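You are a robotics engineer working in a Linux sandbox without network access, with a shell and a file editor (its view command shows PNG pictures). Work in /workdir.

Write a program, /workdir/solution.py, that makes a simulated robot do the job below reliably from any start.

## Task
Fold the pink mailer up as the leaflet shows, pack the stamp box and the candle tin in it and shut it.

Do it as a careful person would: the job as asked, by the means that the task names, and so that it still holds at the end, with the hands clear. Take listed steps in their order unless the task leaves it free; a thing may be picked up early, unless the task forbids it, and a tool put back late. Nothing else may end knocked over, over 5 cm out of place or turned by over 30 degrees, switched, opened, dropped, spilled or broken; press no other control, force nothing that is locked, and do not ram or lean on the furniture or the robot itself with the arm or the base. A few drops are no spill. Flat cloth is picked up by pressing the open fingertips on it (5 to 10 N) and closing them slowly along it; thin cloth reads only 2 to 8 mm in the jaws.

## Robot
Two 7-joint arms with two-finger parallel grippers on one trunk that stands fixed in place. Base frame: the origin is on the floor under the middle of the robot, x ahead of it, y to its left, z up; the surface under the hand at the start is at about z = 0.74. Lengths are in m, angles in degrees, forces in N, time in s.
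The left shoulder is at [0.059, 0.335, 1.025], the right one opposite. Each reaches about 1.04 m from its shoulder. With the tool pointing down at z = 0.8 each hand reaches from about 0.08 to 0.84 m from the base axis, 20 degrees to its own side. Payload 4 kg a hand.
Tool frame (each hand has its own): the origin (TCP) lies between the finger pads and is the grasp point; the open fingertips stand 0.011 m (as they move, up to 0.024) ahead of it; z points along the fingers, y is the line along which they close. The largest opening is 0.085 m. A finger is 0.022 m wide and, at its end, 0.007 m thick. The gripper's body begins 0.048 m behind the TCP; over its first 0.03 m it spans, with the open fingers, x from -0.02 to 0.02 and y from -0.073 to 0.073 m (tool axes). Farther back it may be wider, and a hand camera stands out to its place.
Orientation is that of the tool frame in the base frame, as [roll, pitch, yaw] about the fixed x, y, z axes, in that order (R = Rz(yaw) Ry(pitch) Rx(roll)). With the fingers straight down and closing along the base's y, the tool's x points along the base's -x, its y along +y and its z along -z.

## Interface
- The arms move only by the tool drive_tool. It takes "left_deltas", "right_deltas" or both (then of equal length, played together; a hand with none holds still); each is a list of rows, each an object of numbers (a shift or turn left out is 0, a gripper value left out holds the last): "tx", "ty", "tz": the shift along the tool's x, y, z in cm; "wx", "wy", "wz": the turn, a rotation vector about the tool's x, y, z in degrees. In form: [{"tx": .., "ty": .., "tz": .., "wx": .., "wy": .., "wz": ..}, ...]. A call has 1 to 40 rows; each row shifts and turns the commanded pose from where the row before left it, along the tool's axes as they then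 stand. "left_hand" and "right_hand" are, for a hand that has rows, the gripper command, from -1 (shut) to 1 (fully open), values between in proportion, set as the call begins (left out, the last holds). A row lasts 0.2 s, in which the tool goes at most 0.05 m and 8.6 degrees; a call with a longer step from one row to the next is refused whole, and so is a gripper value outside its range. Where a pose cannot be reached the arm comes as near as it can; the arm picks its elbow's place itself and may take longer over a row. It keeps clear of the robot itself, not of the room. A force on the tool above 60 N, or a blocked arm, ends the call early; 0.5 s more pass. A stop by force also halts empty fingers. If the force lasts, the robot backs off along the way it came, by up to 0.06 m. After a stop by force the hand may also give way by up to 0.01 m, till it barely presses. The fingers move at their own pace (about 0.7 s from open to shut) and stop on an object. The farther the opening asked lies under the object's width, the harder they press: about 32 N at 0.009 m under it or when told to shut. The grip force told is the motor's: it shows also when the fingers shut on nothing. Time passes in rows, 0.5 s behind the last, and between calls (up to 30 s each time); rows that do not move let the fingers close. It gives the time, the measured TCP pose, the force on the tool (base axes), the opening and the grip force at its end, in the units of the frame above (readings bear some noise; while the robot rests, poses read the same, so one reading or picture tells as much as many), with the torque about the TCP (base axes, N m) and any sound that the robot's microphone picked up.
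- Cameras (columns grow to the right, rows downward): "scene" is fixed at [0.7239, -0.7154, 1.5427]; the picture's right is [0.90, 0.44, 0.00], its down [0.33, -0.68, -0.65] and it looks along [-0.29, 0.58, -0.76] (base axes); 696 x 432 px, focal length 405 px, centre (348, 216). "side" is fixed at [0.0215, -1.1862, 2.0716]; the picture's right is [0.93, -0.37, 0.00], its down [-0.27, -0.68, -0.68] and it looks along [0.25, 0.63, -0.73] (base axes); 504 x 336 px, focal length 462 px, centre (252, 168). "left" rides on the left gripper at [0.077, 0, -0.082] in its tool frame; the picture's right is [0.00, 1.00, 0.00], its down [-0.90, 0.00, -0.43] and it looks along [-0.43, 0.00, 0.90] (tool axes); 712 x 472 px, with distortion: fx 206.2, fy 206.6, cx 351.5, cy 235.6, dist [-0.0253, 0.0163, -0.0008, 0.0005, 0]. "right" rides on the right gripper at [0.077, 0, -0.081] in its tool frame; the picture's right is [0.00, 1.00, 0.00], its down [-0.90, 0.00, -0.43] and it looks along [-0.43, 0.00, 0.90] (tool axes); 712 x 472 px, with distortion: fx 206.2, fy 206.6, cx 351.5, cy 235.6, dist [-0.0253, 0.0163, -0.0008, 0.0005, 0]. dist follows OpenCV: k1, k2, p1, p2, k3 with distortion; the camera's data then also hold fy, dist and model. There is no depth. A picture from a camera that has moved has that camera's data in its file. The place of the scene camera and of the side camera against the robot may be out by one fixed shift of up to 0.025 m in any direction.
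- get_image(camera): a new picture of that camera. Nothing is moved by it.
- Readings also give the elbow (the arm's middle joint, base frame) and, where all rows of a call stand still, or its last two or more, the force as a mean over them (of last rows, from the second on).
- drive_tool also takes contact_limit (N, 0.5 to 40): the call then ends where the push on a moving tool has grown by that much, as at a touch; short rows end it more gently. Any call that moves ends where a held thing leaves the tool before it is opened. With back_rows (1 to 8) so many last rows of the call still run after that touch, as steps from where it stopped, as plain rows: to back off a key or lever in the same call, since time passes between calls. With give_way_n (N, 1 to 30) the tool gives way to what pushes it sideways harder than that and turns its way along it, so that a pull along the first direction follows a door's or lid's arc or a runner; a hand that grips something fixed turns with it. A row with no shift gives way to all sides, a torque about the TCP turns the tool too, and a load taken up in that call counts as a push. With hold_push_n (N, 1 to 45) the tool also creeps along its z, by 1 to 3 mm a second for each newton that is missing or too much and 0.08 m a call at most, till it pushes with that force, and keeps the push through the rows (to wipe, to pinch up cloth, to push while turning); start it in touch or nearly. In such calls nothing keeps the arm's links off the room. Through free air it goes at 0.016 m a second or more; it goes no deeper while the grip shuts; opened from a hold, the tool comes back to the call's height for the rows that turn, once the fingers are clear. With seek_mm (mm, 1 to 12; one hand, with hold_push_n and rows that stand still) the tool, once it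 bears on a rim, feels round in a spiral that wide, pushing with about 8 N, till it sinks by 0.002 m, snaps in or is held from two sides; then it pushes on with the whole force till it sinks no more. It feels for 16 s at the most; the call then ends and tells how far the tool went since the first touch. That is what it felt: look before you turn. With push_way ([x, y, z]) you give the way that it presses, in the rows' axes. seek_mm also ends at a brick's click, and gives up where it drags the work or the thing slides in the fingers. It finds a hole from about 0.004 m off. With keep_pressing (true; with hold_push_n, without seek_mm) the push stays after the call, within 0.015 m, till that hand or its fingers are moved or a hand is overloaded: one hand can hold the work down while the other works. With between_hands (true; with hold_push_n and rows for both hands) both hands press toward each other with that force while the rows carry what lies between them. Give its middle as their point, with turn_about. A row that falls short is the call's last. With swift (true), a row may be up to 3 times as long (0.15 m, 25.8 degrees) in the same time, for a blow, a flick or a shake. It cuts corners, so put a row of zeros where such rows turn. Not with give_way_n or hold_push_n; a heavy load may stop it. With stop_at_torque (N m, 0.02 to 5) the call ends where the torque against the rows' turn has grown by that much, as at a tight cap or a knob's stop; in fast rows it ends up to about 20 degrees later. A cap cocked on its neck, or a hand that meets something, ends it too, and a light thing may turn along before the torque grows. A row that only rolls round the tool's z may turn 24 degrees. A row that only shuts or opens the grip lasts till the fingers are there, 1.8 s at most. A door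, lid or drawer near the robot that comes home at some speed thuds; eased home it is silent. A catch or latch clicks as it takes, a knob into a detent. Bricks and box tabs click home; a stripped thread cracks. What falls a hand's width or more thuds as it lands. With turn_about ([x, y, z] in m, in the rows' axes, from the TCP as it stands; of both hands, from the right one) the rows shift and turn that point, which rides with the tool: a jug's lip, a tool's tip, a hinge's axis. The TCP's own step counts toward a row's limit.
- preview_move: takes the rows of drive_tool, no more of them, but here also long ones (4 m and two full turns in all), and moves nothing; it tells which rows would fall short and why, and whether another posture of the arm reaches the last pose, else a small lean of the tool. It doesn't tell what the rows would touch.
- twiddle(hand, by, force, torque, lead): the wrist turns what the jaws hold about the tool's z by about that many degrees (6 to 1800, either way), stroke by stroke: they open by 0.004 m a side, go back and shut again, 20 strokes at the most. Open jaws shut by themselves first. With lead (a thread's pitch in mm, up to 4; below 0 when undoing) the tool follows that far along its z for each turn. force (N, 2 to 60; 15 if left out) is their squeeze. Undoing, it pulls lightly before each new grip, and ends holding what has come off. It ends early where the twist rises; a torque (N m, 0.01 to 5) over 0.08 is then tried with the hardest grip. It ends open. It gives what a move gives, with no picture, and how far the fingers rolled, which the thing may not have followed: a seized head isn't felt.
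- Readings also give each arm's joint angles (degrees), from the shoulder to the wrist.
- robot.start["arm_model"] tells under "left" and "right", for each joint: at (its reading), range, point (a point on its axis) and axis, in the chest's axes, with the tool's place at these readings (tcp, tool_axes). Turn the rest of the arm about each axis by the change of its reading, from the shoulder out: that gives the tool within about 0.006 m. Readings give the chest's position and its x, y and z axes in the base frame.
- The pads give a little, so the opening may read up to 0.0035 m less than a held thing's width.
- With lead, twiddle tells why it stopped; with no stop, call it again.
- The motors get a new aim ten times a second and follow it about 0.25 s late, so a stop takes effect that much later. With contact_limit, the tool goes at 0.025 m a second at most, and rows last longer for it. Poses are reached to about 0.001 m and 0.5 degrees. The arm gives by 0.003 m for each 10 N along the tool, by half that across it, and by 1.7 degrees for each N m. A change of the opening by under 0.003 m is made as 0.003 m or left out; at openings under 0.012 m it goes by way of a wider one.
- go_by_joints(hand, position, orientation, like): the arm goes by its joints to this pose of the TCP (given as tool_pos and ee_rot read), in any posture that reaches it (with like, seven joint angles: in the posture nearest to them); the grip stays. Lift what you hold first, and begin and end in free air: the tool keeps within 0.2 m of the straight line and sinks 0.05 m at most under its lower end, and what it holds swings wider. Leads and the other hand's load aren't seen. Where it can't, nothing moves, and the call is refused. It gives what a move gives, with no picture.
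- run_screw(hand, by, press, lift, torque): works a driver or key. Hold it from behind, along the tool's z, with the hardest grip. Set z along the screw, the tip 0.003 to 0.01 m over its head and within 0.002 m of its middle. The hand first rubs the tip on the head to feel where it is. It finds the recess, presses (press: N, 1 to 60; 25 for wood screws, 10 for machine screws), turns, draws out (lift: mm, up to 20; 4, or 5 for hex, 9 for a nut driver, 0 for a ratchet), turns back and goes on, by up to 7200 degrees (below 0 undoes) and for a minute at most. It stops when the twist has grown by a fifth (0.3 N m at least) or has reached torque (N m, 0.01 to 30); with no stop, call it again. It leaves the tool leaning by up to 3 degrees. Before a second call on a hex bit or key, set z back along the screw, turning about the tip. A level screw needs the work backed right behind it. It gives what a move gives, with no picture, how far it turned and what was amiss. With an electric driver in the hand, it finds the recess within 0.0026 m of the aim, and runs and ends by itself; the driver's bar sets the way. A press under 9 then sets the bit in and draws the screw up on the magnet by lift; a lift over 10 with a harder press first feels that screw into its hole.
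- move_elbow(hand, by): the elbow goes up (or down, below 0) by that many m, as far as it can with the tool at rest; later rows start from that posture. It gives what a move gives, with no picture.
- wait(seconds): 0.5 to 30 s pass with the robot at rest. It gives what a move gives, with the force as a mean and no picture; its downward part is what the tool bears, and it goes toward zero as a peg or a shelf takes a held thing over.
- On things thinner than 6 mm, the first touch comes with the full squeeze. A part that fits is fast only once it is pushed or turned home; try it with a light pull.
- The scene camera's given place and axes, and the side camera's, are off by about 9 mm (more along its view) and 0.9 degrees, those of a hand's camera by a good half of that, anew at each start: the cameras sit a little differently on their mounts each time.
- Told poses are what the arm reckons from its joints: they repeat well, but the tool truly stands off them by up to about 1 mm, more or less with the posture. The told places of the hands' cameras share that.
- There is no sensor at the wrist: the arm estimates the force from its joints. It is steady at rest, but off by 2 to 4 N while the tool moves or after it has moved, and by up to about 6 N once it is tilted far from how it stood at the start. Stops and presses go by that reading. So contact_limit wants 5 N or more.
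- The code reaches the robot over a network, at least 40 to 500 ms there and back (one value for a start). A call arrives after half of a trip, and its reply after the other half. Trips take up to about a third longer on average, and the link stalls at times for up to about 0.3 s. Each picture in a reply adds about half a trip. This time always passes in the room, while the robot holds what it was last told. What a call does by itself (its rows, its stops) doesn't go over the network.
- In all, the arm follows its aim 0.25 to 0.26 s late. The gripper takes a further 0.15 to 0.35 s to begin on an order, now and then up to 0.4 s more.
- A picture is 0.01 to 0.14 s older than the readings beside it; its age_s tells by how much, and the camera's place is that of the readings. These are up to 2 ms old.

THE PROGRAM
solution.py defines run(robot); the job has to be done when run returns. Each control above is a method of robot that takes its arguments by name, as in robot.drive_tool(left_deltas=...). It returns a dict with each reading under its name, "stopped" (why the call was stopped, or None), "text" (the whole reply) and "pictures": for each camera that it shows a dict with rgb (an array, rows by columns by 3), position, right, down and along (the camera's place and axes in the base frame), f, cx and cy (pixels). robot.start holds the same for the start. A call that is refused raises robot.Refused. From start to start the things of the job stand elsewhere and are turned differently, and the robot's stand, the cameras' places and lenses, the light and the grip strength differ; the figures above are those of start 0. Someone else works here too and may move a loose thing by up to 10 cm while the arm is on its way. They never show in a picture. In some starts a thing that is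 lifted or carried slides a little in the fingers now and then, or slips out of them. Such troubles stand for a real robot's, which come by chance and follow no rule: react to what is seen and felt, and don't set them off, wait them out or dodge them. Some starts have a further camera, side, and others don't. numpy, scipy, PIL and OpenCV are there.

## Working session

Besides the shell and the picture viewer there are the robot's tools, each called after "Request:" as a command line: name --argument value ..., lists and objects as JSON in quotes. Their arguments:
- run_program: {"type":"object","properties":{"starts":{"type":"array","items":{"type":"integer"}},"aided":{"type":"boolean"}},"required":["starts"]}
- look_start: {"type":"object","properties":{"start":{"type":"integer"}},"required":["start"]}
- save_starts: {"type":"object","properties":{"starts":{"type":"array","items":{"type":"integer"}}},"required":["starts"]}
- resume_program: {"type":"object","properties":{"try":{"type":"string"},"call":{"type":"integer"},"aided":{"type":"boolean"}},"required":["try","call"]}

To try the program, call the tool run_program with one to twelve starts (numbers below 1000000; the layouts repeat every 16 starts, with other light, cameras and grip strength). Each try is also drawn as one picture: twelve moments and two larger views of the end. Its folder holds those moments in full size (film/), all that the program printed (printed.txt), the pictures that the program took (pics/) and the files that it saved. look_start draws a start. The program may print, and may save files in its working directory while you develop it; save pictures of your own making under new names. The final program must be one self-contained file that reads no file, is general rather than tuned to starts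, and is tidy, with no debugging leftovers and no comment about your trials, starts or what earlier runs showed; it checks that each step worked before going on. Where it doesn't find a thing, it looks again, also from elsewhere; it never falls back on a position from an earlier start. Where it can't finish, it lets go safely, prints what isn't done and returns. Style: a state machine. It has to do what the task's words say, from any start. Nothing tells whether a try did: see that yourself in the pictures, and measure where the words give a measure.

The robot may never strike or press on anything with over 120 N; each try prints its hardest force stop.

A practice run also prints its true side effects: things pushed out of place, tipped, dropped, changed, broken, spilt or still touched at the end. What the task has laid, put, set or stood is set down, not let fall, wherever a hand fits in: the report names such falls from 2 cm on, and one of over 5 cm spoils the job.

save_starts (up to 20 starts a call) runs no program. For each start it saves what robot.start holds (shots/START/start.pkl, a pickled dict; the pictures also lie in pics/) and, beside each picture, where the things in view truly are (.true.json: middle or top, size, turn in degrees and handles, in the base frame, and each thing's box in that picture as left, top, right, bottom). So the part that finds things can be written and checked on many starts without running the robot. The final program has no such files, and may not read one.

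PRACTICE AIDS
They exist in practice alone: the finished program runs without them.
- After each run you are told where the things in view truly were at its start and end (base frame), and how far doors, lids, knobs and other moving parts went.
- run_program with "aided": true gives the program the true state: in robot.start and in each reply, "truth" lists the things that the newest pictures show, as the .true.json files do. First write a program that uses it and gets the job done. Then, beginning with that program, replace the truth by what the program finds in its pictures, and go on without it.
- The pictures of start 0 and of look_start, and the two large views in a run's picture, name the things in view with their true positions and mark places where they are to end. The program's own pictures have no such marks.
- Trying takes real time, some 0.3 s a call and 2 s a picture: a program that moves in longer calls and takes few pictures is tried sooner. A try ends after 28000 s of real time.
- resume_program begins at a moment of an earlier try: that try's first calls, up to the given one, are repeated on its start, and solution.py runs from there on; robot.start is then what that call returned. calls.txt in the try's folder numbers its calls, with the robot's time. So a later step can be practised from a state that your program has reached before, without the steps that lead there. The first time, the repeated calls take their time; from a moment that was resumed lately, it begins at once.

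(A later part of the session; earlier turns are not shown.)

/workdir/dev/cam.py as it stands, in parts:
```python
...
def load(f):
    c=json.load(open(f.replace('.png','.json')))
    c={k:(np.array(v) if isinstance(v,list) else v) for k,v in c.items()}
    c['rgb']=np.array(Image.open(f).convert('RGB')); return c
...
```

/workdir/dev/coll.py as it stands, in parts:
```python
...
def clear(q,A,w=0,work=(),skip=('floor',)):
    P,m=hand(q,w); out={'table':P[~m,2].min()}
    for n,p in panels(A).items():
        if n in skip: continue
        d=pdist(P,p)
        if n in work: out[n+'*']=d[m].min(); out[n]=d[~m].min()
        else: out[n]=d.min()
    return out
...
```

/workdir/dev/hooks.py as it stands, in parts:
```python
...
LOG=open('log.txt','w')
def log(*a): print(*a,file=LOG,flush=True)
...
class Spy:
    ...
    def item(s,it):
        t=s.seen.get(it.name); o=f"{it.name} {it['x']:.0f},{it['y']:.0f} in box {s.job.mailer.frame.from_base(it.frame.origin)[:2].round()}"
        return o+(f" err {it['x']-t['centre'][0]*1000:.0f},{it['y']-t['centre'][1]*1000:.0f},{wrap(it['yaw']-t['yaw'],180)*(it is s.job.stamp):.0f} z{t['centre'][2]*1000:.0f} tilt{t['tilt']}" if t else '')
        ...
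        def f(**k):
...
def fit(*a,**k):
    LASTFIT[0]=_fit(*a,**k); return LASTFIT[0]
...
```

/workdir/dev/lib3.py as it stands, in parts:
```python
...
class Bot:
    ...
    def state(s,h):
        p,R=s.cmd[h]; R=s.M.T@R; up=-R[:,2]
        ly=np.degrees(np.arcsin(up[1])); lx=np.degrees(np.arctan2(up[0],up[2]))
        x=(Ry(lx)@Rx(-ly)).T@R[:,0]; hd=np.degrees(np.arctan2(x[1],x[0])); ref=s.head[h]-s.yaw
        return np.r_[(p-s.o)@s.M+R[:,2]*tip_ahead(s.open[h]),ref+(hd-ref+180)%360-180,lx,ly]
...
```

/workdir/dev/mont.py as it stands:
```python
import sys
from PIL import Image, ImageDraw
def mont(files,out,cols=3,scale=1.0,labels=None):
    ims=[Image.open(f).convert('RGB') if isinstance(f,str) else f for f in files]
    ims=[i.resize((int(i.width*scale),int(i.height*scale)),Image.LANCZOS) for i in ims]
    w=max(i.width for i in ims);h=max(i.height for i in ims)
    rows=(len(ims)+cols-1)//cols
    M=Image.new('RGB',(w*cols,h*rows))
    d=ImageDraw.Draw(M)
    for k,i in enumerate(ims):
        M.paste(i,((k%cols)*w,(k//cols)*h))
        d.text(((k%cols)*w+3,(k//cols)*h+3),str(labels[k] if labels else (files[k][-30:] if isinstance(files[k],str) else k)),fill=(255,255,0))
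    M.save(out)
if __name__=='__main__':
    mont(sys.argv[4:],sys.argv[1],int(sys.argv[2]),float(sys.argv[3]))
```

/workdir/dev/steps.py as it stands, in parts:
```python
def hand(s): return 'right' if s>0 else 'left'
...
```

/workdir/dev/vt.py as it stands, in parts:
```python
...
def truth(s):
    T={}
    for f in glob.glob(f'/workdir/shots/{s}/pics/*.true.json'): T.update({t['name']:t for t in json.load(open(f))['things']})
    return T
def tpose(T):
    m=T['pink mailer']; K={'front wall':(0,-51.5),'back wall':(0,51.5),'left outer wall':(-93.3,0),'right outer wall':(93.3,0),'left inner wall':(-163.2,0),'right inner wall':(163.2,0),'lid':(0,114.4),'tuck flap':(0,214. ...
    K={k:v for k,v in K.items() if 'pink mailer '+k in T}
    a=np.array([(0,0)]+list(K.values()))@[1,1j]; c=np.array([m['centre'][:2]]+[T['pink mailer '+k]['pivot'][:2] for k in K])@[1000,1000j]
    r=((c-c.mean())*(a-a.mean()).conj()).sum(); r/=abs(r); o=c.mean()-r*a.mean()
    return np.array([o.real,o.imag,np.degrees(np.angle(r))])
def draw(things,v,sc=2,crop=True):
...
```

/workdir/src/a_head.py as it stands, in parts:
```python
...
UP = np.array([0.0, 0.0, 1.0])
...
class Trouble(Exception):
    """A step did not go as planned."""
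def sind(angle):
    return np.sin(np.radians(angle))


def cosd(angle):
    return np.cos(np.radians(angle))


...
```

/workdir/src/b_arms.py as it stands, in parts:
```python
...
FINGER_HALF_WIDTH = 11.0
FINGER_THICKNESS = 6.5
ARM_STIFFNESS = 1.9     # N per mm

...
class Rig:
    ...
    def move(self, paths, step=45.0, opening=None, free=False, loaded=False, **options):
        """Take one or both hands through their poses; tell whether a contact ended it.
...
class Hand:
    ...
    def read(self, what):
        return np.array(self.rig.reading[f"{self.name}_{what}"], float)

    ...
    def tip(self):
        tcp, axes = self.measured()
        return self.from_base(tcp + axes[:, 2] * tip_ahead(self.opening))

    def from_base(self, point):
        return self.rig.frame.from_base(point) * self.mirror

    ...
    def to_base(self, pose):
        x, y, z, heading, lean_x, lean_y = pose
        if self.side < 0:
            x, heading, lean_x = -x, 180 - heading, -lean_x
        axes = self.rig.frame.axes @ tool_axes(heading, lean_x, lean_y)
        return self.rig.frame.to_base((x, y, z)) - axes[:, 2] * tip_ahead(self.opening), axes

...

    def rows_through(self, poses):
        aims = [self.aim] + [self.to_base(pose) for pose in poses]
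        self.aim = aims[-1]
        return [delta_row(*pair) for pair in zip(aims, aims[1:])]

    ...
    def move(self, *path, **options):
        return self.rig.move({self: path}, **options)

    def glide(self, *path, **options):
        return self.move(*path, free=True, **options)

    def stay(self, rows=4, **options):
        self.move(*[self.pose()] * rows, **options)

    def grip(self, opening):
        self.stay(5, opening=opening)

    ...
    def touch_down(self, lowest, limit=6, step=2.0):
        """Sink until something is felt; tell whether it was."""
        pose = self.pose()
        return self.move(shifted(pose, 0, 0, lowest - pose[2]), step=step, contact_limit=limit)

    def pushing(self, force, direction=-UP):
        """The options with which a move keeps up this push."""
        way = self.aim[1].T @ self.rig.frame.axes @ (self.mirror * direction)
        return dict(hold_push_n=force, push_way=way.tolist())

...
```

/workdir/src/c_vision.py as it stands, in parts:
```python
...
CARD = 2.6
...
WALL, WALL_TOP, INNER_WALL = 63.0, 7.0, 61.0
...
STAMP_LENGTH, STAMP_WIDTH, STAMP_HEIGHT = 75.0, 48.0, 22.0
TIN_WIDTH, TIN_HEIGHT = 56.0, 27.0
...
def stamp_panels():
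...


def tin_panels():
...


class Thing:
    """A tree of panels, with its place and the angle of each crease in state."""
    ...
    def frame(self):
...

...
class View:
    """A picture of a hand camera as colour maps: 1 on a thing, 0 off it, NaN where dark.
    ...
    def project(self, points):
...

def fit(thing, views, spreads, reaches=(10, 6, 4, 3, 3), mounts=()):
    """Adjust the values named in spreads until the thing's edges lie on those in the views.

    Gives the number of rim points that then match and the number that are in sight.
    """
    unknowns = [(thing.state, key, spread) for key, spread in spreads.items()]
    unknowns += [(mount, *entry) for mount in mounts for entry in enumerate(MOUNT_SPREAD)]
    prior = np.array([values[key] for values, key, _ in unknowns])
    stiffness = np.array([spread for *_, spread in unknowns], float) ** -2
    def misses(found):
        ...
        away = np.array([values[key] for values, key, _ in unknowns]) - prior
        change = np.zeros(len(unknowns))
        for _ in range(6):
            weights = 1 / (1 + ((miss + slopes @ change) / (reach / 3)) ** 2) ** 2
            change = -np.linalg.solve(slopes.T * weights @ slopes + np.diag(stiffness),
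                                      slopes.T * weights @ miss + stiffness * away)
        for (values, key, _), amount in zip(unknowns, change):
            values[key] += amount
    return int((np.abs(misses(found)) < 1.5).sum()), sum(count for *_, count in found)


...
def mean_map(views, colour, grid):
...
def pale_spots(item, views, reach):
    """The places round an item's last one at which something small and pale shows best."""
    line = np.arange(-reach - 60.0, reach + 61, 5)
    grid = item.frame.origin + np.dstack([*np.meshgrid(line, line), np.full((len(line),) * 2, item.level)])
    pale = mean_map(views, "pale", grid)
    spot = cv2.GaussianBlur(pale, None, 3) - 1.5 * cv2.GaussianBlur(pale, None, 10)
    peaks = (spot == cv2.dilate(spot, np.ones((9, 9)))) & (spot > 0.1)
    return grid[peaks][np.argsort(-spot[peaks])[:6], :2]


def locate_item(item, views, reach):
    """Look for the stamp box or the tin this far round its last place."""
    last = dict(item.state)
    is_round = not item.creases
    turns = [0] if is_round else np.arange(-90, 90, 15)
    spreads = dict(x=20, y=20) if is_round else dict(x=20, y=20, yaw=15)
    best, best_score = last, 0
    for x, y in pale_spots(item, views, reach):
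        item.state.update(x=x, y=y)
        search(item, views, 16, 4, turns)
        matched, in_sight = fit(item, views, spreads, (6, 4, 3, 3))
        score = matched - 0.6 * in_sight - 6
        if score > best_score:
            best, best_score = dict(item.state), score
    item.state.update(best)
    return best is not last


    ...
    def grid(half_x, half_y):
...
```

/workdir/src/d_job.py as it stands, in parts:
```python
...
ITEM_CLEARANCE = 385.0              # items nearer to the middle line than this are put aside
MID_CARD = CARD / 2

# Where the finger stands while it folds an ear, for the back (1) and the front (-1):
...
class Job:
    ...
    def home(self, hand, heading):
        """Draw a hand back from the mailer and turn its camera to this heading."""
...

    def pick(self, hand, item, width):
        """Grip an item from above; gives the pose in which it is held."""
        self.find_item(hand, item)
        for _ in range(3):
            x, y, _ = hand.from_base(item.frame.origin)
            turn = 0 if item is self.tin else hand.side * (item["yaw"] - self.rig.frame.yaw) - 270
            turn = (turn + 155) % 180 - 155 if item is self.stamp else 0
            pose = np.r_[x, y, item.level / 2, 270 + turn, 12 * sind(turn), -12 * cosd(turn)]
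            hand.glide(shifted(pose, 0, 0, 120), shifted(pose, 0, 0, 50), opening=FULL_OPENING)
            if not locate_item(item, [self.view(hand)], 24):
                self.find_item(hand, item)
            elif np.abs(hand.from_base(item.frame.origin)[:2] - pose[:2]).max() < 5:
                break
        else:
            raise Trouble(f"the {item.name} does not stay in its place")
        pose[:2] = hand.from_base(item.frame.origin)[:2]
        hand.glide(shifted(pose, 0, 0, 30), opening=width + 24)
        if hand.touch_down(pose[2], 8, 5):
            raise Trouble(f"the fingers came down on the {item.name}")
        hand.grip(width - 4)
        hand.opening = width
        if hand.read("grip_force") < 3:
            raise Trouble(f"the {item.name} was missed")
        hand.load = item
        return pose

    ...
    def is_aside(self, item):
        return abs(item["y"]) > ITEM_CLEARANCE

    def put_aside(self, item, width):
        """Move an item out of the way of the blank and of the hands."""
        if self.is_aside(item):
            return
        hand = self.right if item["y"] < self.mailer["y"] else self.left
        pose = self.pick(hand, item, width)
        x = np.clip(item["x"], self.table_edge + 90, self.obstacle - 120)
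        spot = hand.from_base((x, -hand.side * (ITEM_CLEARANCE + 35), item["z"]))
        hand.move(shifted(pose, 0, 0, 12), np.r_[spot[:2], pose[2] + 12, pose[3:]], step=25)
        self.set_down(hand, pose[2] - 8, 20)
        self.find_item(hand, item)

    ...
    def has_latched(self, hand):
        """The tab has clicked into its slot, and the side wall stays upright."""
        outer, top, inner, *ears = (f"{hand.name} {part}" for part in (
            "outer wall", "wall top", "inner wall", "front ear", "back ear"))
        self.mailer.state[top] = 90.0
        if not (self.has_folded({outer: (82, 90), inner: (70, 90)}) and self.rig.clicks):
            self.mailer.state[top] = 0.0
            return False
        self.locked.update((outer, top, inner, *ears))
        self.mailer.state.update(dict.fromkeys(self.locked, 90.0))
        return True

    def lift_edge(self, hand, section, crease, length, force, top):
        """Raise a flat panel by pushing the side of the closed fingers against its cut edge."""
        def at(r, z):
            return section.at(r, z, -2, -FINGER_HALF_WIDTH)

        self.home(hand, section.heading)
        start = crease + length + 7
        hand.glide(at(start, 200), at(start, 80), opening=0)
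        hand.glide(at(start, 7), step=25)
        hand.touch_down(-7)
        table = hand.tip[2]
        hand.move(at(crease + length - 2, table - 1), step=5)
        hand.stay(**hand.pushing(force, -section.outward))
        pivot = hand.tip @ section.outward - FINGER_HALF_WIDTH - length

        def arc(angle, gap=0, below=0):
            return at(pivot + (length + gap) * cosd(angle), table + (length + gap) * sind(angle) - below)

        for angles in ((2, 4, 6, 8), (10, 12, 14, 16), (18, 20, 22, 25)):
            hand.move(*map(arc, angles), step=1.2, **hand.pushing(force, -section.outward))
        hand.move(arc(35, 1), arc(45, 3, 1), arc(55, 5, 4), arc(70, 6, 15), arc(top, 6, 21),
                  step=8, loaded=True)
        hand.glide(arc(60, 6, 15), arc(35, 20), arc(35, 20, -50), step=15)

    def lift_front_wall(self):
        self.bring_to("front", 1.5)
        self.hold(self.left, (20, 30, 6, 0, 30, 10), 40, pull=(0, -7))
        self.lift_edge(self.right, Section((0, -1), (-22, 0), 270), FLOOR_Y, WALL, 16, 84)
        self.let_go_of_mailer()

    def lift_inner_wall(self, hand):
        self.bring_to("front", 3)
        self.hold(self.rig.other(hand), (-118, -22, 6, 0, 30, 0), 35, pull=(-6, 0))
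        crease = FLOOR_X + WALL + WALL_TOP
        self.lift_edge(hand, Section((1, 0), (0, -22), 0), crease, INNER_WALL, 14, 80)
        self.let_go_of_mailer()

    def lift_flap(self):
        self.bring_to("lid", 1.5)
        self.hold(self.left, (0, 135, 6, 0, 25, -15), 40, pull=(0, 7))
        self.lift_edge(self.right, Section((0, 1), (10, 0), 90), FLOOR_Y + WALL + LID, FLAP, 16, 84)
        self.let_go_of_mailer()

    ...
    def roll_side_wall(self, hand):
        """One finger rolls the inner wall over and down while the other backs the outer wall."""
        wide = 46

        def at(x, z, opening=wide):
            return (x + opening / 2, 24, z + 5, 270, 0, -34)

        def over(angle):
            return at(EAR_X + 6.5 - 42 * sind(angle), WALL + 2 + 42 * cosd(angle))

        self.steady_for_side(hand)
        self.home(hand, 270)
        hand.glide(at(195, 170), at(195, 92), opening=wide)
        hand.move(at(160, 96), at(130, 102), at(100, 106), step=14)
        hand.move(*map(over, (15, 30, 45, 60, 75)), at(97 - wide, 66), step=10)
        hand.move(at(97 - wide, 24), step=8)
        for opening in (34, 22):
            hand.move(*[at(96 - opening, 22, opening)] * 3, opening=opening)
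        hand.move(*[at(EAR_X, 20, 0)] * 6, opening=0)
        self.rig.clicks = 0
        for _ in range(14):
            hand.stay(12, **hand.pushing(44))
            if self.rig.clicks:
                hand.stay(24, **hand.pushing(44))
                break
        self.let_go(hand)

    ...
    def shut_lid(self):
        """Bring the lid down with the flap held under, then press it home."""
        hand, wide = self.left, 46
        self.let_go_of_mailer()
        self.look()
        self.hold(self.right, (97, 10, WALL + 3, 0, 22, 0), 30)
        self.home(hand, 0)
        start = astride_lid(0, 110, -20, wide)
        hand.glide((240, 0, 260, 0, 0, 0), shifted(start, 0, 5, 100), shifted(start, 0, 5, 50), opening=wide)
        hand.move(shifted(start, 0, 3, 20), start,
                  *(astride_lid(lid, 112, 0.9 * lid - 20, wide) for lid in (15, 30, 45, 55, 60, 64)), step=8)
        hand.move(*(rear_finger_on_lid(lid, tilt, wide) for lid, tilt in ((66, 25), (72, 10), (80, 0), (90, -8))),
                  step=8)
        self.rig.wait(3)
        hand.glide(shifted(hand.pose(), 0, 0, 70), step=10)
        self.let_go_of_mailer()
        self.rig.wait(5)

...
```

```bash
cd /workdir; f(){ sed 's/\[ */[/g; s/  */ /g; s/stopped in row.*/(contact)/; s/ w0.0//; s/lift_[a-z_>]*//; s/F=[0-9]*//; s/[lr]i=[0-9]*//g' | cut -c1-130; }; for c in "044 0 251" "044 0 295" "044 5 307" "044 8 268" "044 3 228" "044 7 252"; do set -- $c; dev/t $1 $2 $3 $3 | f; done; echo; grep "lift_flap>lift_edge" runs/038_start0/trace.txt | f | tail -16; cat runs/039_start0/log.txt | cut -c1-110
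```

```text
[251] 439s  r:[10 283 3] F[-2 16 -2] j[18 66 -17 48 18 64 -33] |  T=2 | [0 0] 1 
[295] 524s  r:[10 283 3] F[-1 15 -2] j[19 66 -16 48 18 64 -33] |  T=2 | [0 1] 0 
[307] 602s  r:[10 282 6] F[-4 17 0] j[19 66 -16 50 17 63 -34] |  T=5 | [0 0] -0 
[268] 496s  r:[10 281 3] F[-2 14 -1] j[20 60 -13 63 16 56 -36] |  T=2 | [1 0] 1 
[228] 453s  r:[10 282 4] F[-1 14 -2] j[20 59 -12 66 15 54 -36] |  T=3 | [1 0] -0 
[252] 449s  r:[10 282 4] F[-2 14 1] j[19 66 -16 48 17 64 -33] |  T=3 | [0 0] 1 

[232] 408s  r:[250 -41 250] F[1 2 0] j[-8 3 -16 110 1 67 -9] |  | [0 1] -0 
[236] 417s  r:[10 283 1] F[-2 8 -2] j[19 68 -16 46 17 66 -32] |  | [0 1] -0 
[238] 420s  r:[10 270 20] F[-1 1 -2] j[19 66 -16 46 17 70 -32] |  | [-1 1] -0 
[239] 423s  r:[10 233 42] F[-1 3 0] j[19 58 -16 59 16 63 -35] |  | [-1 1] -0 
[265] 471s  r:[251 -40 250] F[-1 1 0] j[-3 3 -11 110 0 67 -9] |  | [-1 1] 0 
[269] 479s  r:[9 283 1] F[-2 8 -1] j[22 66 -8 46 9 65 -29] |  | [-1 1] 0 
[271] 482s  r:[9 277 24] F[-1 14 0] j[22 64 -8 47 9 68 -29] |  T=25 | [-1 1] 0 
[272] 485s  r:[11 226 39] F[1 2 2] j[23 57 -9 60 9 63 -32] |  T=7 | [-1 1] 0 
== lean -2 force 16 dz -0.3 [ 10.4 282.5   2.6] [-2.9 16.  -2.1] 2.3 [89.6  0.4 -3.5]
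4 [ 10.2 282.4   4.6] [-2.4 15.7 -0.9] 4.5 [90.1  0.  -1.9]
8 [ 10.2 281.9   7.6] [-2.7 16.7 -2.2] 7.4 [90.1  0.  -2. ]
12 [ 10.2 281.3  10.7] [-1.7 16.3 -1.4] 10.8 [90.1  0.  -1.9]
16 [ 11.  280.3  16. ] [-1.1 14.9 -0.9] 15.1 [90.1 -0.1 -1.8]
off [ 10.2 299.2  30.8] [-0.6  1.8 -1.8] 0.0 [90.1  0.  -2.1]
== lean -2 force 21 dz -0.4 [ 11.7 281.7   4.8] [-1.5 19.5 -0.1] 4.4 [89.6  0.5 -3.9]
4 [ 11.9 281.7   4.7] [ 0.4 20.3  1.1] 4.4 [89.8 -0.1 -1.9]
8 [ 11.9 281.5   6. ] [ 1.1 21.   0.6] 6.2 [89.8 -0.3 -1.9]
12 [ 11.9 280.7  11.1] [ 4.4 20.6  0.6] 11.2 [90.3 -0.3 -1.9]
16 [ 11.8 279.7  15.9] [ 6.3 19.5 -0.6] 16.1 [89.9 -0.  -2.1]
off [  9.6 299.2  30.7] [ 0.7  3.2 -0.4] 0.6 [90.   0.2 -1.7]
== lean -7 force 16 dz -0.3 [ 10.3 281.9   4.3] [-1.8 16.  -1.8] 3.6 [89.8  0.3 -8.6]
4 [ 10.3 281.8   5.3] [-0.3 16.9  0.7] 5.1 [89.7  0.2 -6.7]
8 [ 10.3 281.4   8.5] [-1.2 17.9  0.9] 7.9 [90.  -0.2 -6.9]
12 [ 10.6 280.9  12.1] [-1.4 15.6 -1.6] 11.7 [90.2  0.  -7.2]
16 [ 10.3 279.9  16.3] [-0.6 16.4 -1.1] 16.1 [89.9 -0.  -7. ]
off [  9.6 299.8  31. ] [ 1.6  2.5 -0.9] 1.0 [90.3 -0.1 -6.9]
== lean 2 force 16 dz 0.5 [ 10.  281.6   2.1] [-2.3 15.  -1.4] 2.9 [90.   0.4  0.9]
4 [ 10.  281.4   3.8] [-2.1 14.5  0.1] 4.8 [90.  -0.2  1.9]
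8 [ 10.2 281.    7.5] [-2.1 16.   0. ] 8.8 [89.9 -0.1  1.8]
12 [ 10.2 280.1  12.1] [-4.1 16.2 -1.2] 13.4 [90.2  0.4  2.3]
16 [ 10.1 279.5  15.2] [-1.4 13.2 -2. ] 16.4 [89.6 -0.2  2.1]
off [  9.9 299.7  31. ] [0.6 0.5 0.5] 1.5 [89.8 -0.1  2.1]
```

```bash
cd /workdir; python3 - <<'E'
p='src/d_job.py'; s=open(p).read()
a=s.index("    def lift_edge("); b=s.index("    def lift_front_wall(")
s=s[:a]+'''    def lift_edge(self, hand, section, crease, length, force, top):
        """Raise a flat panel by pushing the side of the closed fingers against its cut edge.

        The fingers soon creep off an edge that lay quite flat.  So the panel is first lifted
        a little and let go: what stays of that bend gives them a good hold the next time.
        """
        def at(r, z):
            return section.at(r, z, -2, -FINGER_HALF_WIDTH)

        def arc(angle, gap=0, below=0):
            return at(pivot + (length + gap) * cosd(angle), table + (length + gap) * sind(angle) - below)

        def reached():
            return hand.tip @ section.outward - FINGER_HALF_WIDTH

        self.home(hand, section.heading)
        edge, lifts = crease + length, 0
        hand.glide(at(edge + 7, 200), at(edge + 7, 80), opening=0)
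        for _ in range(6):
            hand.glide(at(edge + 7, 6), step=25)
            hand.touch_down(-7)
            table = hand.tip[2]
            hand.move(at(edge - 2, table - 1), step=5)
            hand.stay(3, **hand.pushing(force, -section.outward))
            pivot = reached() - length
            if abs(pivot - crease) < 6:
                hand.move(*map(arc, (5, 10, 15, 20, 25)), **hand.pushing(force, -section.outward))
                lifts += reached() > pivot + length * cosd(25) - 5 and hand.force @ section.outward > 8
            if lifts == 2:
                break
            hand.move(at(edge + 15, 36), step=20, loaded=True)
            hand.glide(at(edge + 12, 20))
        else:
            raise Trouble("the fingers keep slipping off the edge")
        hand.move(arc(35, 1), arc(45, 3, 1), arc(55, 5, 4), arc(70, 6, 15), arc(top, 6, 21),
                  step=8, loaded=True)
        hand.glide(arc(60, 6, 15), arc(35, 20), arc(35, 20, -50), step=15)

'''+s[b:]
s=s.replace("FLOOR_Y, WALL, 16, 84)","FLOOR_Y, WALL, 18, 84)").replace("FLAP, 16, 84)","FLAP, 18, 84)")
open(p,'w').write(s)
E
cat >> dev/vt.py <<'E'
import pickle
def Stamp(): return Thing("stamp box", stamp_panels(), "pale", STAMP_HEIGHT, creases=-90.0)
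def Tin(): return Thing('candle tin',tin_panels(),'pale',TIN_HEIGHT)
def runpics(run):
    """call number -> (View, record)"""
    D=pickle.load(open(f'/workdir/runs/{run}/data.pkl','rb'))
    F=sorted((f for f in glob.glob(f'/workdir/runs/{run}/pics/*.png') if not f.split('/')[-1].startswith('000_')),key=lambda f:int(f.split('/')[-1].split('_')[0]))
    F=F[-len(D['pics']):]; M=dict(zip(('right','left'),D['mounts']))
    return {p['n']:(lambda f=f,p=p:(View(load(f),M[p['cam']]),p)) for f,p in zip(F,D['pics'])}
def place(it,T):
    t=T[it.name]; it.state.update(x=t['centre'][0]*1000,y=t['centre'][1]*1000,yaw=t['yaw'],z=740.0)
E
cat > /tmp/a.py <<'E'
exec(open('/workdir/dev/vt.py').read())
ims=[]
for run,n in (('044_start5',25),('044_start9',25),('044_start11',25)):
    v,p=runpics(run)[n](); st=Stamp(); place(st,p['truth'])
    print(fit(st,[v],dict(x=20,y=20,yaw=15),(6,4,3,3)), pale_spots(st,[v],140)-[st['x'],st['y']])
    ims.append(draw([st],v,3))
    u=np.c_[v.project(st.frame.origin[None])][0].astype(int)
    ims.append(Image.fromarray((np.nan_to_num(v.maps['pale'][u[1]-70:u[1]+70,u[0]-70:u[0]+70],nan=.5).clip(0,1)*255).astype(np.uint8)).resize((280,280)))
mont(ims[::2]+ims[1::2],'/tmp/m.png',3,0.9)
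E
python3 /tmp/a.py
```

```text
(38, 44) [[   0.    0.]
 [-120.  -55.]
 [-120.  115.]
 [ 150.  -10.]]
(31, 44) [[   0.    5.]
 [-125.  115.]
 [-125.  -60.]
 [ 140.   -5.]]
(47, 61) [[-120.  -50.]
 [  -5.   -5.]
 [-120.  125.]
 [ 125.  -10.]]
```

View /tmp/m.png

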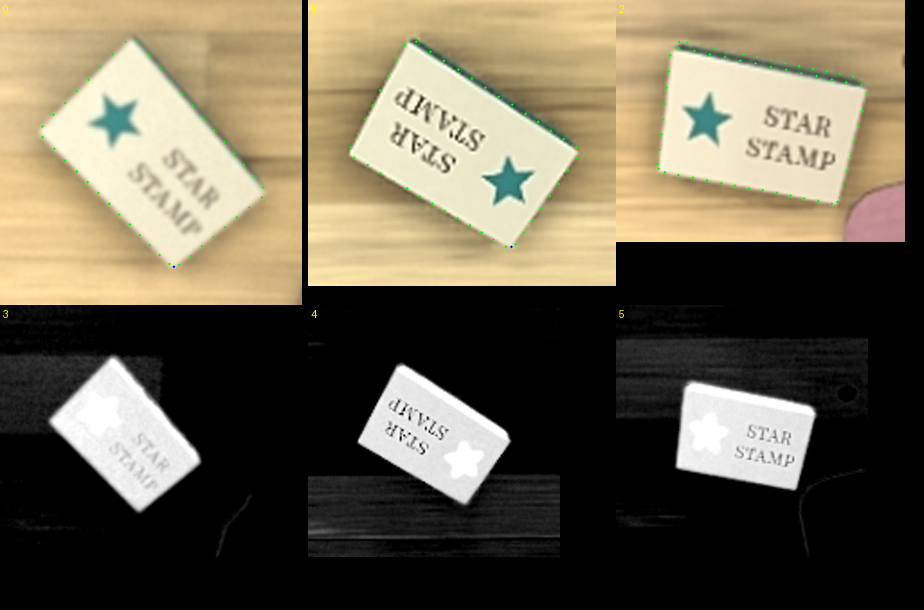

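```bash
cd /workdir; cat > /tmp/a.py <<'E'
exec(open('/workdir/dev/vt.py').read())
ims=[]; P=runpics('044_start10'); V=[P[n]()[0] for n in sorted(P)[:12]]; T=truth(10)
st=Stamp(); place(st,T); tin=Tin(); place(tin,T)
print(fit(st,V,dict(x=20,y=20,yaw=15),(6,4,3,3)), (pale_spots(st,V,680)-[st['x'],st['y']]).round().tolist())
for v in V[0::2]:
    u=np.c_[v.project(st.frame.origin[None])][0].astype(int); 
    im=Image.fromarray(v.picture['rgb']).crop((u[0]-45,u[1]-45,u[0]+45,u[1]+45)).resize((180,180)); ims.append(im)
for v in V[0::2]:
    u=np.c_[v.project(st.frame.origin[None])][0].astype(int); 
    ims.append(Image.fromarray((np.nan_to_num(v.maps['pale'],nan=.5).clip(0,1)*255).astype(np.uint8)).crop((u[0]-45,u[1]-45,u[0]+45,u[1]+45)).resize((180,180)))
for r,n in (('044_start2',41),('044_start3',None),('044_start7',None),('044_start8',None),('044_start11',None),('044_start5',None)):
    P=runpics(r); L=[int(m) for m in re.findall(r'\[(\d+)\] item candle',open(f'/workdir/runs/{r}/log.txt').read())]; v,p=P[L[1]](); place(tin,p['truth'])
    u=np.c_[v.project(tin.frame.origin[None]+UP*27)][0].astype(int); ims.append(Image.fromarray(v.picture['rgb']).crop((u[0]-45,u[1]-45,u[0]+45,u[1]+45)).resize((180,180)))
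mont(ims,'/tmp/m.png',6,1)
E
python3 /tmp/a.py; dev/t 044 2 44 56 | cut -c1-150
```

```text
(151, 198) [[155.0, -380.0], [90.0, 505.0], [365.0, -380.0], [430.0, -380.0], [125.0, -675.0], [435.0, 165.0]]
[44] 99s pick l:[219 -63 43] F[0 0 0] w79.9 j[16 25 5 143 56 0 112] | | [1 -1] 55 
[45] 101s pick>touch_down l:[219 -62 14] F[-1 -1 -2] w79.9 j[28 33 22 145 52 -12 117] | | [1 -1] 55 
[46] 103s grip l:[219 -62 14] F[-1 -3 0] w55.4 g18 j[26 30 19 144 54 -9 115] | | [1 -1] 55 
[47] 105s put_aside l:[359 -62 26] F[0 -2 -2] w55.4 g18 j[-10 28 14 142 90 -11 112] | | [1 -1] 55 
[48] 107s set_down>touch_down l:[359 -62 14] F[0 -1 0] w55.4 g17 j[-8 31 17 142 77 -13 124] | | [1 -1] 55 stopped in row 6 (left hand): (contact)
[49] 108s grip l:[359 -63 14] F[-1 -1 0] w76.6 j[-7 32 19 142 74 -15 127] | | [1 -1] 55 
[50] 111s set_down l:[359 -71 124] F[-2 -1 -1] w76.6 j[22 12 51 137 148 -28 56] | | [1 -1] 55 
[51] 113s rise l:[360 -72 200] F[-2 -2 -2] w76.6 j[18 -2 39 128 176 -42 24] | | [1 -1] 55 
[52] 115s home l:[339 -65 210] F[-1 1 -2] w76.6 j[-7 0 9 124 175 -47 20] | | [1 -1] 55 
[53] 116s check_arrival l:[331 -63 213] F[-1 0 -1] w76.6 j[-7 0 8 124 176 -48 18] | | [1 -1] 55 
[54] 118s let_go r:[481 52 221] F[-1 0 0] w0.0 j[-50 31 -59 92 28 72 166] | | [1 -1] 55 
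[55] 119s let_go l:[332 -75 303] F[-1 1 -2] w76.6 j[-21 -7 -4 112 175 -67 18] | | [1 -1] 55 
[56] 122s look r:[170 -71 190] F[0 2 1] w0.0 j[-3 15 -58 118 34 50 104] | | [1 -1] 55 
```

View /tmp/m.png

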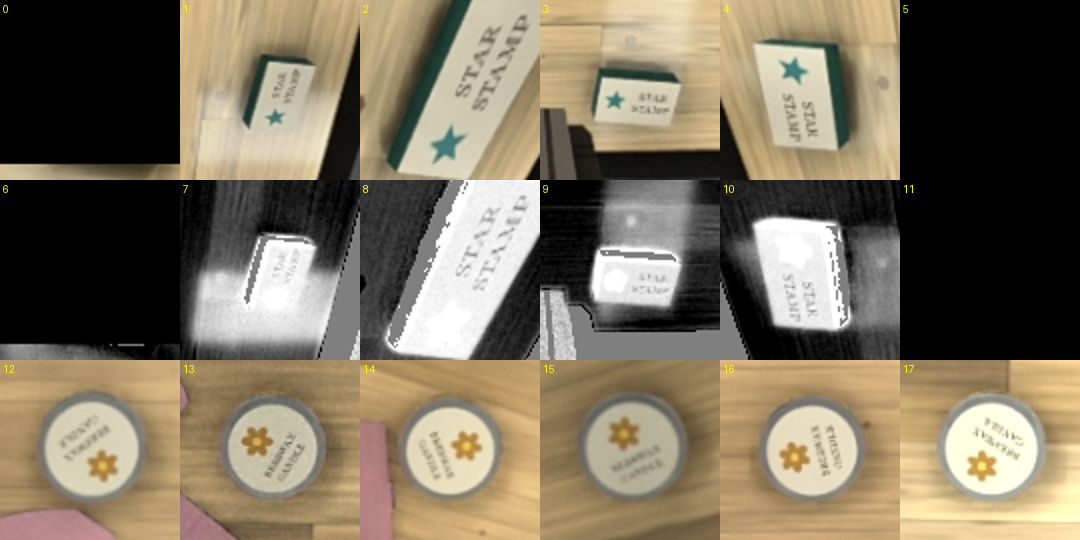

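```bash
cd /workdir; python3 - <<'E'
p='src/c_vision.py'; s=open(p).read()
s=s.replace('''def fit(thing, views, spreads, reaches=(10, 6, 4, 3, 3), mounts=()):''','''def fit(thing, views, spreads, reaches, mounts=(), tolerance=1.5):''')
s=s.replace("(np.abs(misses(found)) < 1.5)","(np.abs(misses(found)) < tolerance)")
s=s.replace('''    """The places round an item's last one at which something small and pale shows best."""''','''    """The places round an item's last one at which something small and pale shows on the table."""''')
s=s.replace('''    peaks = (spot == cv2.dilate(spot, np.ones((9, 9)))) & (spot > 0.1)
    return grid[peaks][np.argsort(-spot[peaks])[:6], :2]''','''    on_table = cv2.GaussianBlur(mean_map(views, "table", grid), None, 14) > 0.3
    peaks = (spot == cv2.dilate(spot, np.ones((9, 9)))) & (spot > 0.1)
    return grid[peaks][np.argsort(-(spot + on_table)[peaks])[:10], :2]''')
s=s.replace("np.arange(-90, 90, 15)","np.arange(-90, 90, 10)")
s=s.replace("fit(item, views, spreads, (6, 4, 3, 3))","fit(item, views, spreads, (8, 6, 4, 3, 3), tolerance=2.3)")
open(p,'w').write(s)
E
cat > /tmp/a.py <<'E'
exec(open('/workdir/dev/vt.py').read())
import os
_f=fit; LOG=[]
def fit(t,*a,**k):
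    r=_f(t,*a,**k); LOG.append((r[0]-.6*r[1]-6,t['x'],t['y'])); return r
for s in (0,2,3,5,6,7,8,9,10,11):
    run=f'044_start{s}'; P=runpics(run); T=truth(s); o=f'{s}:'
    def go(it,V,reach,T):
        LOG.clear(); t=T[it.name]; c=np.array(t['centre'][:2])*1000; t0=time.time(); ok=locate_item(it,V,reach)
        good=[k for k,l in enumerate(LOG) if np.hypot(*(c-l[1:]))<8]; bad=[l[0] for l in LOG if np.hypot(*(c-l[1:]))>=8]
        return f" {it.name[0]} r{good[:1]} {max([LOG[k][0] for k in good],default=-99):.0f}/{max(bad,default=-99):.0f} e{np.hypot(it['x']-c[0],it['y']-c[1]):.0f}"+('' if ok else ' FAIL')+';'
    V=[P[n]()[0] for n in sorted(P)[:12]]
    for it in (Stamp(),Tin()):
        it.state.update(x=500.,y=0.,z=739.3); o+=go(it,V,680,T)
    o+=' ||'
    for n,name in re.findall(r'\[(\d+)\] item (?:FAILED )?(stamp|candle)',open(f'/workdir/runs/{run}/log.txt').read())[2:8]:
        if int(n)<24 or s==10: continue
        v,p=P[int(n)](); it=Stamp() if name=='stamp' else Tin()
        if it.name not in p['truth']: continue
        place(it,p['truth']); it.state['x']+=30; o+=go(it,[v],140,p['truth'])
    print(o)
E
time python3 /tmp/a.py
```

```text
0: s r[0] 71/6 e1; c r[1] 80/-7 e2; || c r[0] 8/-7 e1; c r[1] 8/-9 e2; c r[0] 8/-6 e1;
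2: s r[0] 69/-3 e1; c r[2] 78/-4 e1; || s r[0] 10/-11 e1; s r[0] 14/-26 e2; s r[0] 10/-11 e1; c r[0] 8/-4 e1; c r[0] 8/-28 e1; s r[0] 10/-5 e1;
3: s r[0] 118/-5 e2; c r[1] 103/-6 e1; || s r[0] 10/-13 e0; s r[0] 5/-20 e3; s r[1] 5/-19 e3; s r[0] 14/-19 e2; s r[0] 10/-5 e1; c r[0] 8/-7 e1;
5: s r[1] 71/0 e1; c r[0] 100/-5 e2; || s r[0] 10/-13 e1; s r[0] 8/-9 e2; s r[0] 6/-9 e1; s r[0] 10/-13 e1; s r[0] 10/-15 e1; c r[2] 8/-4 e1;
6: s r[0] 84/-2 e1; c r[0] 106/-5 e1; || s r[0] 8/-4 e1; s r[0] 13/-2 e1; s r[0] 10/-12 e1; c r[0] 2/-11 e3; c r[0] 8/-99 e3; c r[0] 8/-9 e1;
7: s r[1] 115/-3 e1; c r[2] 74/-12 e2; || s r[0] 5/-8 e2; s r[0] 14/-9 e1; s r[0] 5/-9 e1; c r[1] 8/-8 e1; c r[0] 8/-8 e1; c r[0] 8/-5 e1;
8: s r[1] 86/-1 e1; c r[0] 120/-1 e1; || c r[0] 8/-13 e1; c r[0] 8/-9 e2; c r[0] 8/-8 e1; s r[0] 8/-5 e0; s r[0] 13/2 e1; c r[0] 7/-4 e2;
9: s r[0] 155/-5 e1; c r[1] 54/-3 e1; || s r[0] 10/-4 e1; s r[0] 8/-99 e1; s r[0] 10/-99 e1; s r[0] 15/-8 e1; s r[0] 10/-99 e1; s r[0] 12/-8 e1;
10: s r[6] 31/-2 e2; c r[2] 58/-4 e1; ||
11: s r[1] 85/-4 e1; c r[0] 62/-9 e1; || s r[0] 16/-8 e1; s r[0] 8/-9 e1; s r[0] 8/-10 e2; s r[0] 12/-9 e1; c r[0] 8/-9 e0; c r[0] 8/-16 e1;
real	0m33.680s
user	0m33.169s
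sys	0m0.258s
```

```bash
cd /workdir; python3 - <<'E'
p='src/c_vision.py'; s=open(p).read()
s=s.replace("[peaks])[:10], :2]","[peaks])[:14], :2]"); open(p,'w').write(s)
p='src/b_arms.py'; s=open(p).read()
s=s.replace('''    def rows_through(''','''    def stretch(self, pose):
        """How far out from the shoulder the wrist stands in this pose."""
        tcp, axes = self.to_base(pose)
        return np.linalg.norm((tcp - axes[:, 2] * WRIST_TO_TCP)[:2] - SHOULDER * [1, -self.side])

    def rows_through(''')
s=s.replace("ARM_STIFFNESS = ","WRIST_TO_TCP = 290.0\nSHOULDER = np.array([59.0, 335.0])\nARM_STIFFNESS = ",1)
open(p,'w').write(s)
p='src/d_job.py'; s=open(p).read()
s=s.replace('''    def pick(self, hand, item, width):
        """Grip an item from above; gives the pose in which it is held."""''','''    def pick(self, hand, item, width, leans):
        """Grip an item from above with the easiest of these leans; gives the pose of the grip."""''')
s=s.replace('''            turn = 0 if item is self.tin else hand.side * (item["yaw"] - self.rig.frame.yaw) - 270
            turn = (turn + 155) % 180 - 155 if item is self.stamp else 0
            pose = np.r_[x, y, item.level / 2, 270 + turn, 12 * sind(turn), -12 * cosd(turn)]
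''','''            turn = hand.side * (item["yaw"] - self.rig.frame.yaw) - 270
            turn = (turn + 155) % 180 - 155 if item is self.stamp else 0
            pose = min((np.r_[x, y, item.level / 2, 270 + turn, -lean * sind(turn), lean * cosd(turn)]
                        for lean in leans), key=lambda pose: abs(hand.stretch(pose) - EASY_STRETCH))
''')
s=s.replace('''        return abs(item["y"]) > ITEM_CLEARANCE
''','''        return abs(item["y"]) > ITEM_CLEARANCE and 430 < item["x"] < 680
''')
s=s.replace('''        pose = self.pick(hand, item, width)
        x = np.clip(item["x"], self.table_edge + 90, self.obstacle - 120)
        spot = hand.from_base((x, -hand.side * (ITEM_CLEARANCE + 35), item["z"]))
''','''        pose = self.pick(hand, item, width, range(-15, 16, 5))
        spot = hand.from_base((500, -hand.side * (ITEM_CLEARANCE + 40), item["z"]))
''')
s=s.replace('''        pose = self.pick(hand, item, width)
        x *= hand.side''','''        pose = self.pick(hand, item, width, [-12])
        x *= hand.side''')
s=s.replace("MID_CARD = CARD / 2\n","EASY_STRETCH = 450.0                # nearer in, the wrist straightens and may flip over\nMID_CARD = CARD / 2\n")
s=s.replace('''                hand.stay(24, **hand.pushing(44))
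''','''                hand.stay(6, **hand.pushing(44))
                hand.stay(14, opening=16, **hand.pushing(40))
''')
s=s.replace("(80, 0), (90, -8))),","(80, 0), (92, -8))),")
s=s.replace('''        self.mailer.state[top] = 90.0
''','''        self.mailer.state[top] = 90.0
''')
open(p,'w').write(s)
E
python3 - <<'E'
import sys; sys.path.insert(0,'/workdir/dev')
exec(open('/workdir/dev/vt.py').read())
for s in range(16):
    T=truth(s); print(s,tpose(T).round(),[np.round(np.array(T[k]['centre'][:2])*1000).tolist() if k in T else None for k in('stamp box','candle tin','leaflet')])
E
dev/mk tries=3
```

```text
0 [ 541.  -41. -126.] [[538.0, -492.0], [422.0, 251.0], None]
1 [ 435.   -5. -168.] [[440.0, -518.0], [352.0, 171.0], None]
2 [428.  60. -34.] [[454.0, -330.0], [367.0, 279.0], None]
3 [ 401.   22. -130.] [[559.0, -287.0], [437.0, 236.0], None]
4 [ 443.  -52. -134.] [[534.0, -404.0], [364.0, 223.0], None]
5 [484. -87. -39.] [[441.0, -312.0], [586.0, 303.0], None]
6 [ 520.  100. -161.] [[475.0, -228.0], [485.0, 268.0], None]
7 [481.  40. -74.] [[653.0, -240.0], [374.0, 282.0], None]
8 [ 417.  -86. -106.] [[545.0, -420.0], [482.0, 219.0], None]
9 [ 457.  104. -150.] [[561.0, -268.0], [486.0, 485.0], None]
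10 [396.  57. -50.] [[273.0, -226.0], [365.0, 284.0], None]
11 [ 501.  -19. -167.] [[452.0, -334.0], [435.0, 338.0], None]
12 [ 508.    9. -149.] [[370.0, -367.0], [454.0, 300.0], None]
13 [468. -52. -43.] [[495.0, -313.0], [462.0, 191.0], None]
14 [470. -11.  -0.] [[434.0, -288.0], [383.0, 423.0], None]
15 [576. -45.  25.] [[468.0, -396.0], [496.0, 386.0], None]
```

```bash
cd /workdir
cp -r src /tmp/src_045
```

```text
(no output)
```

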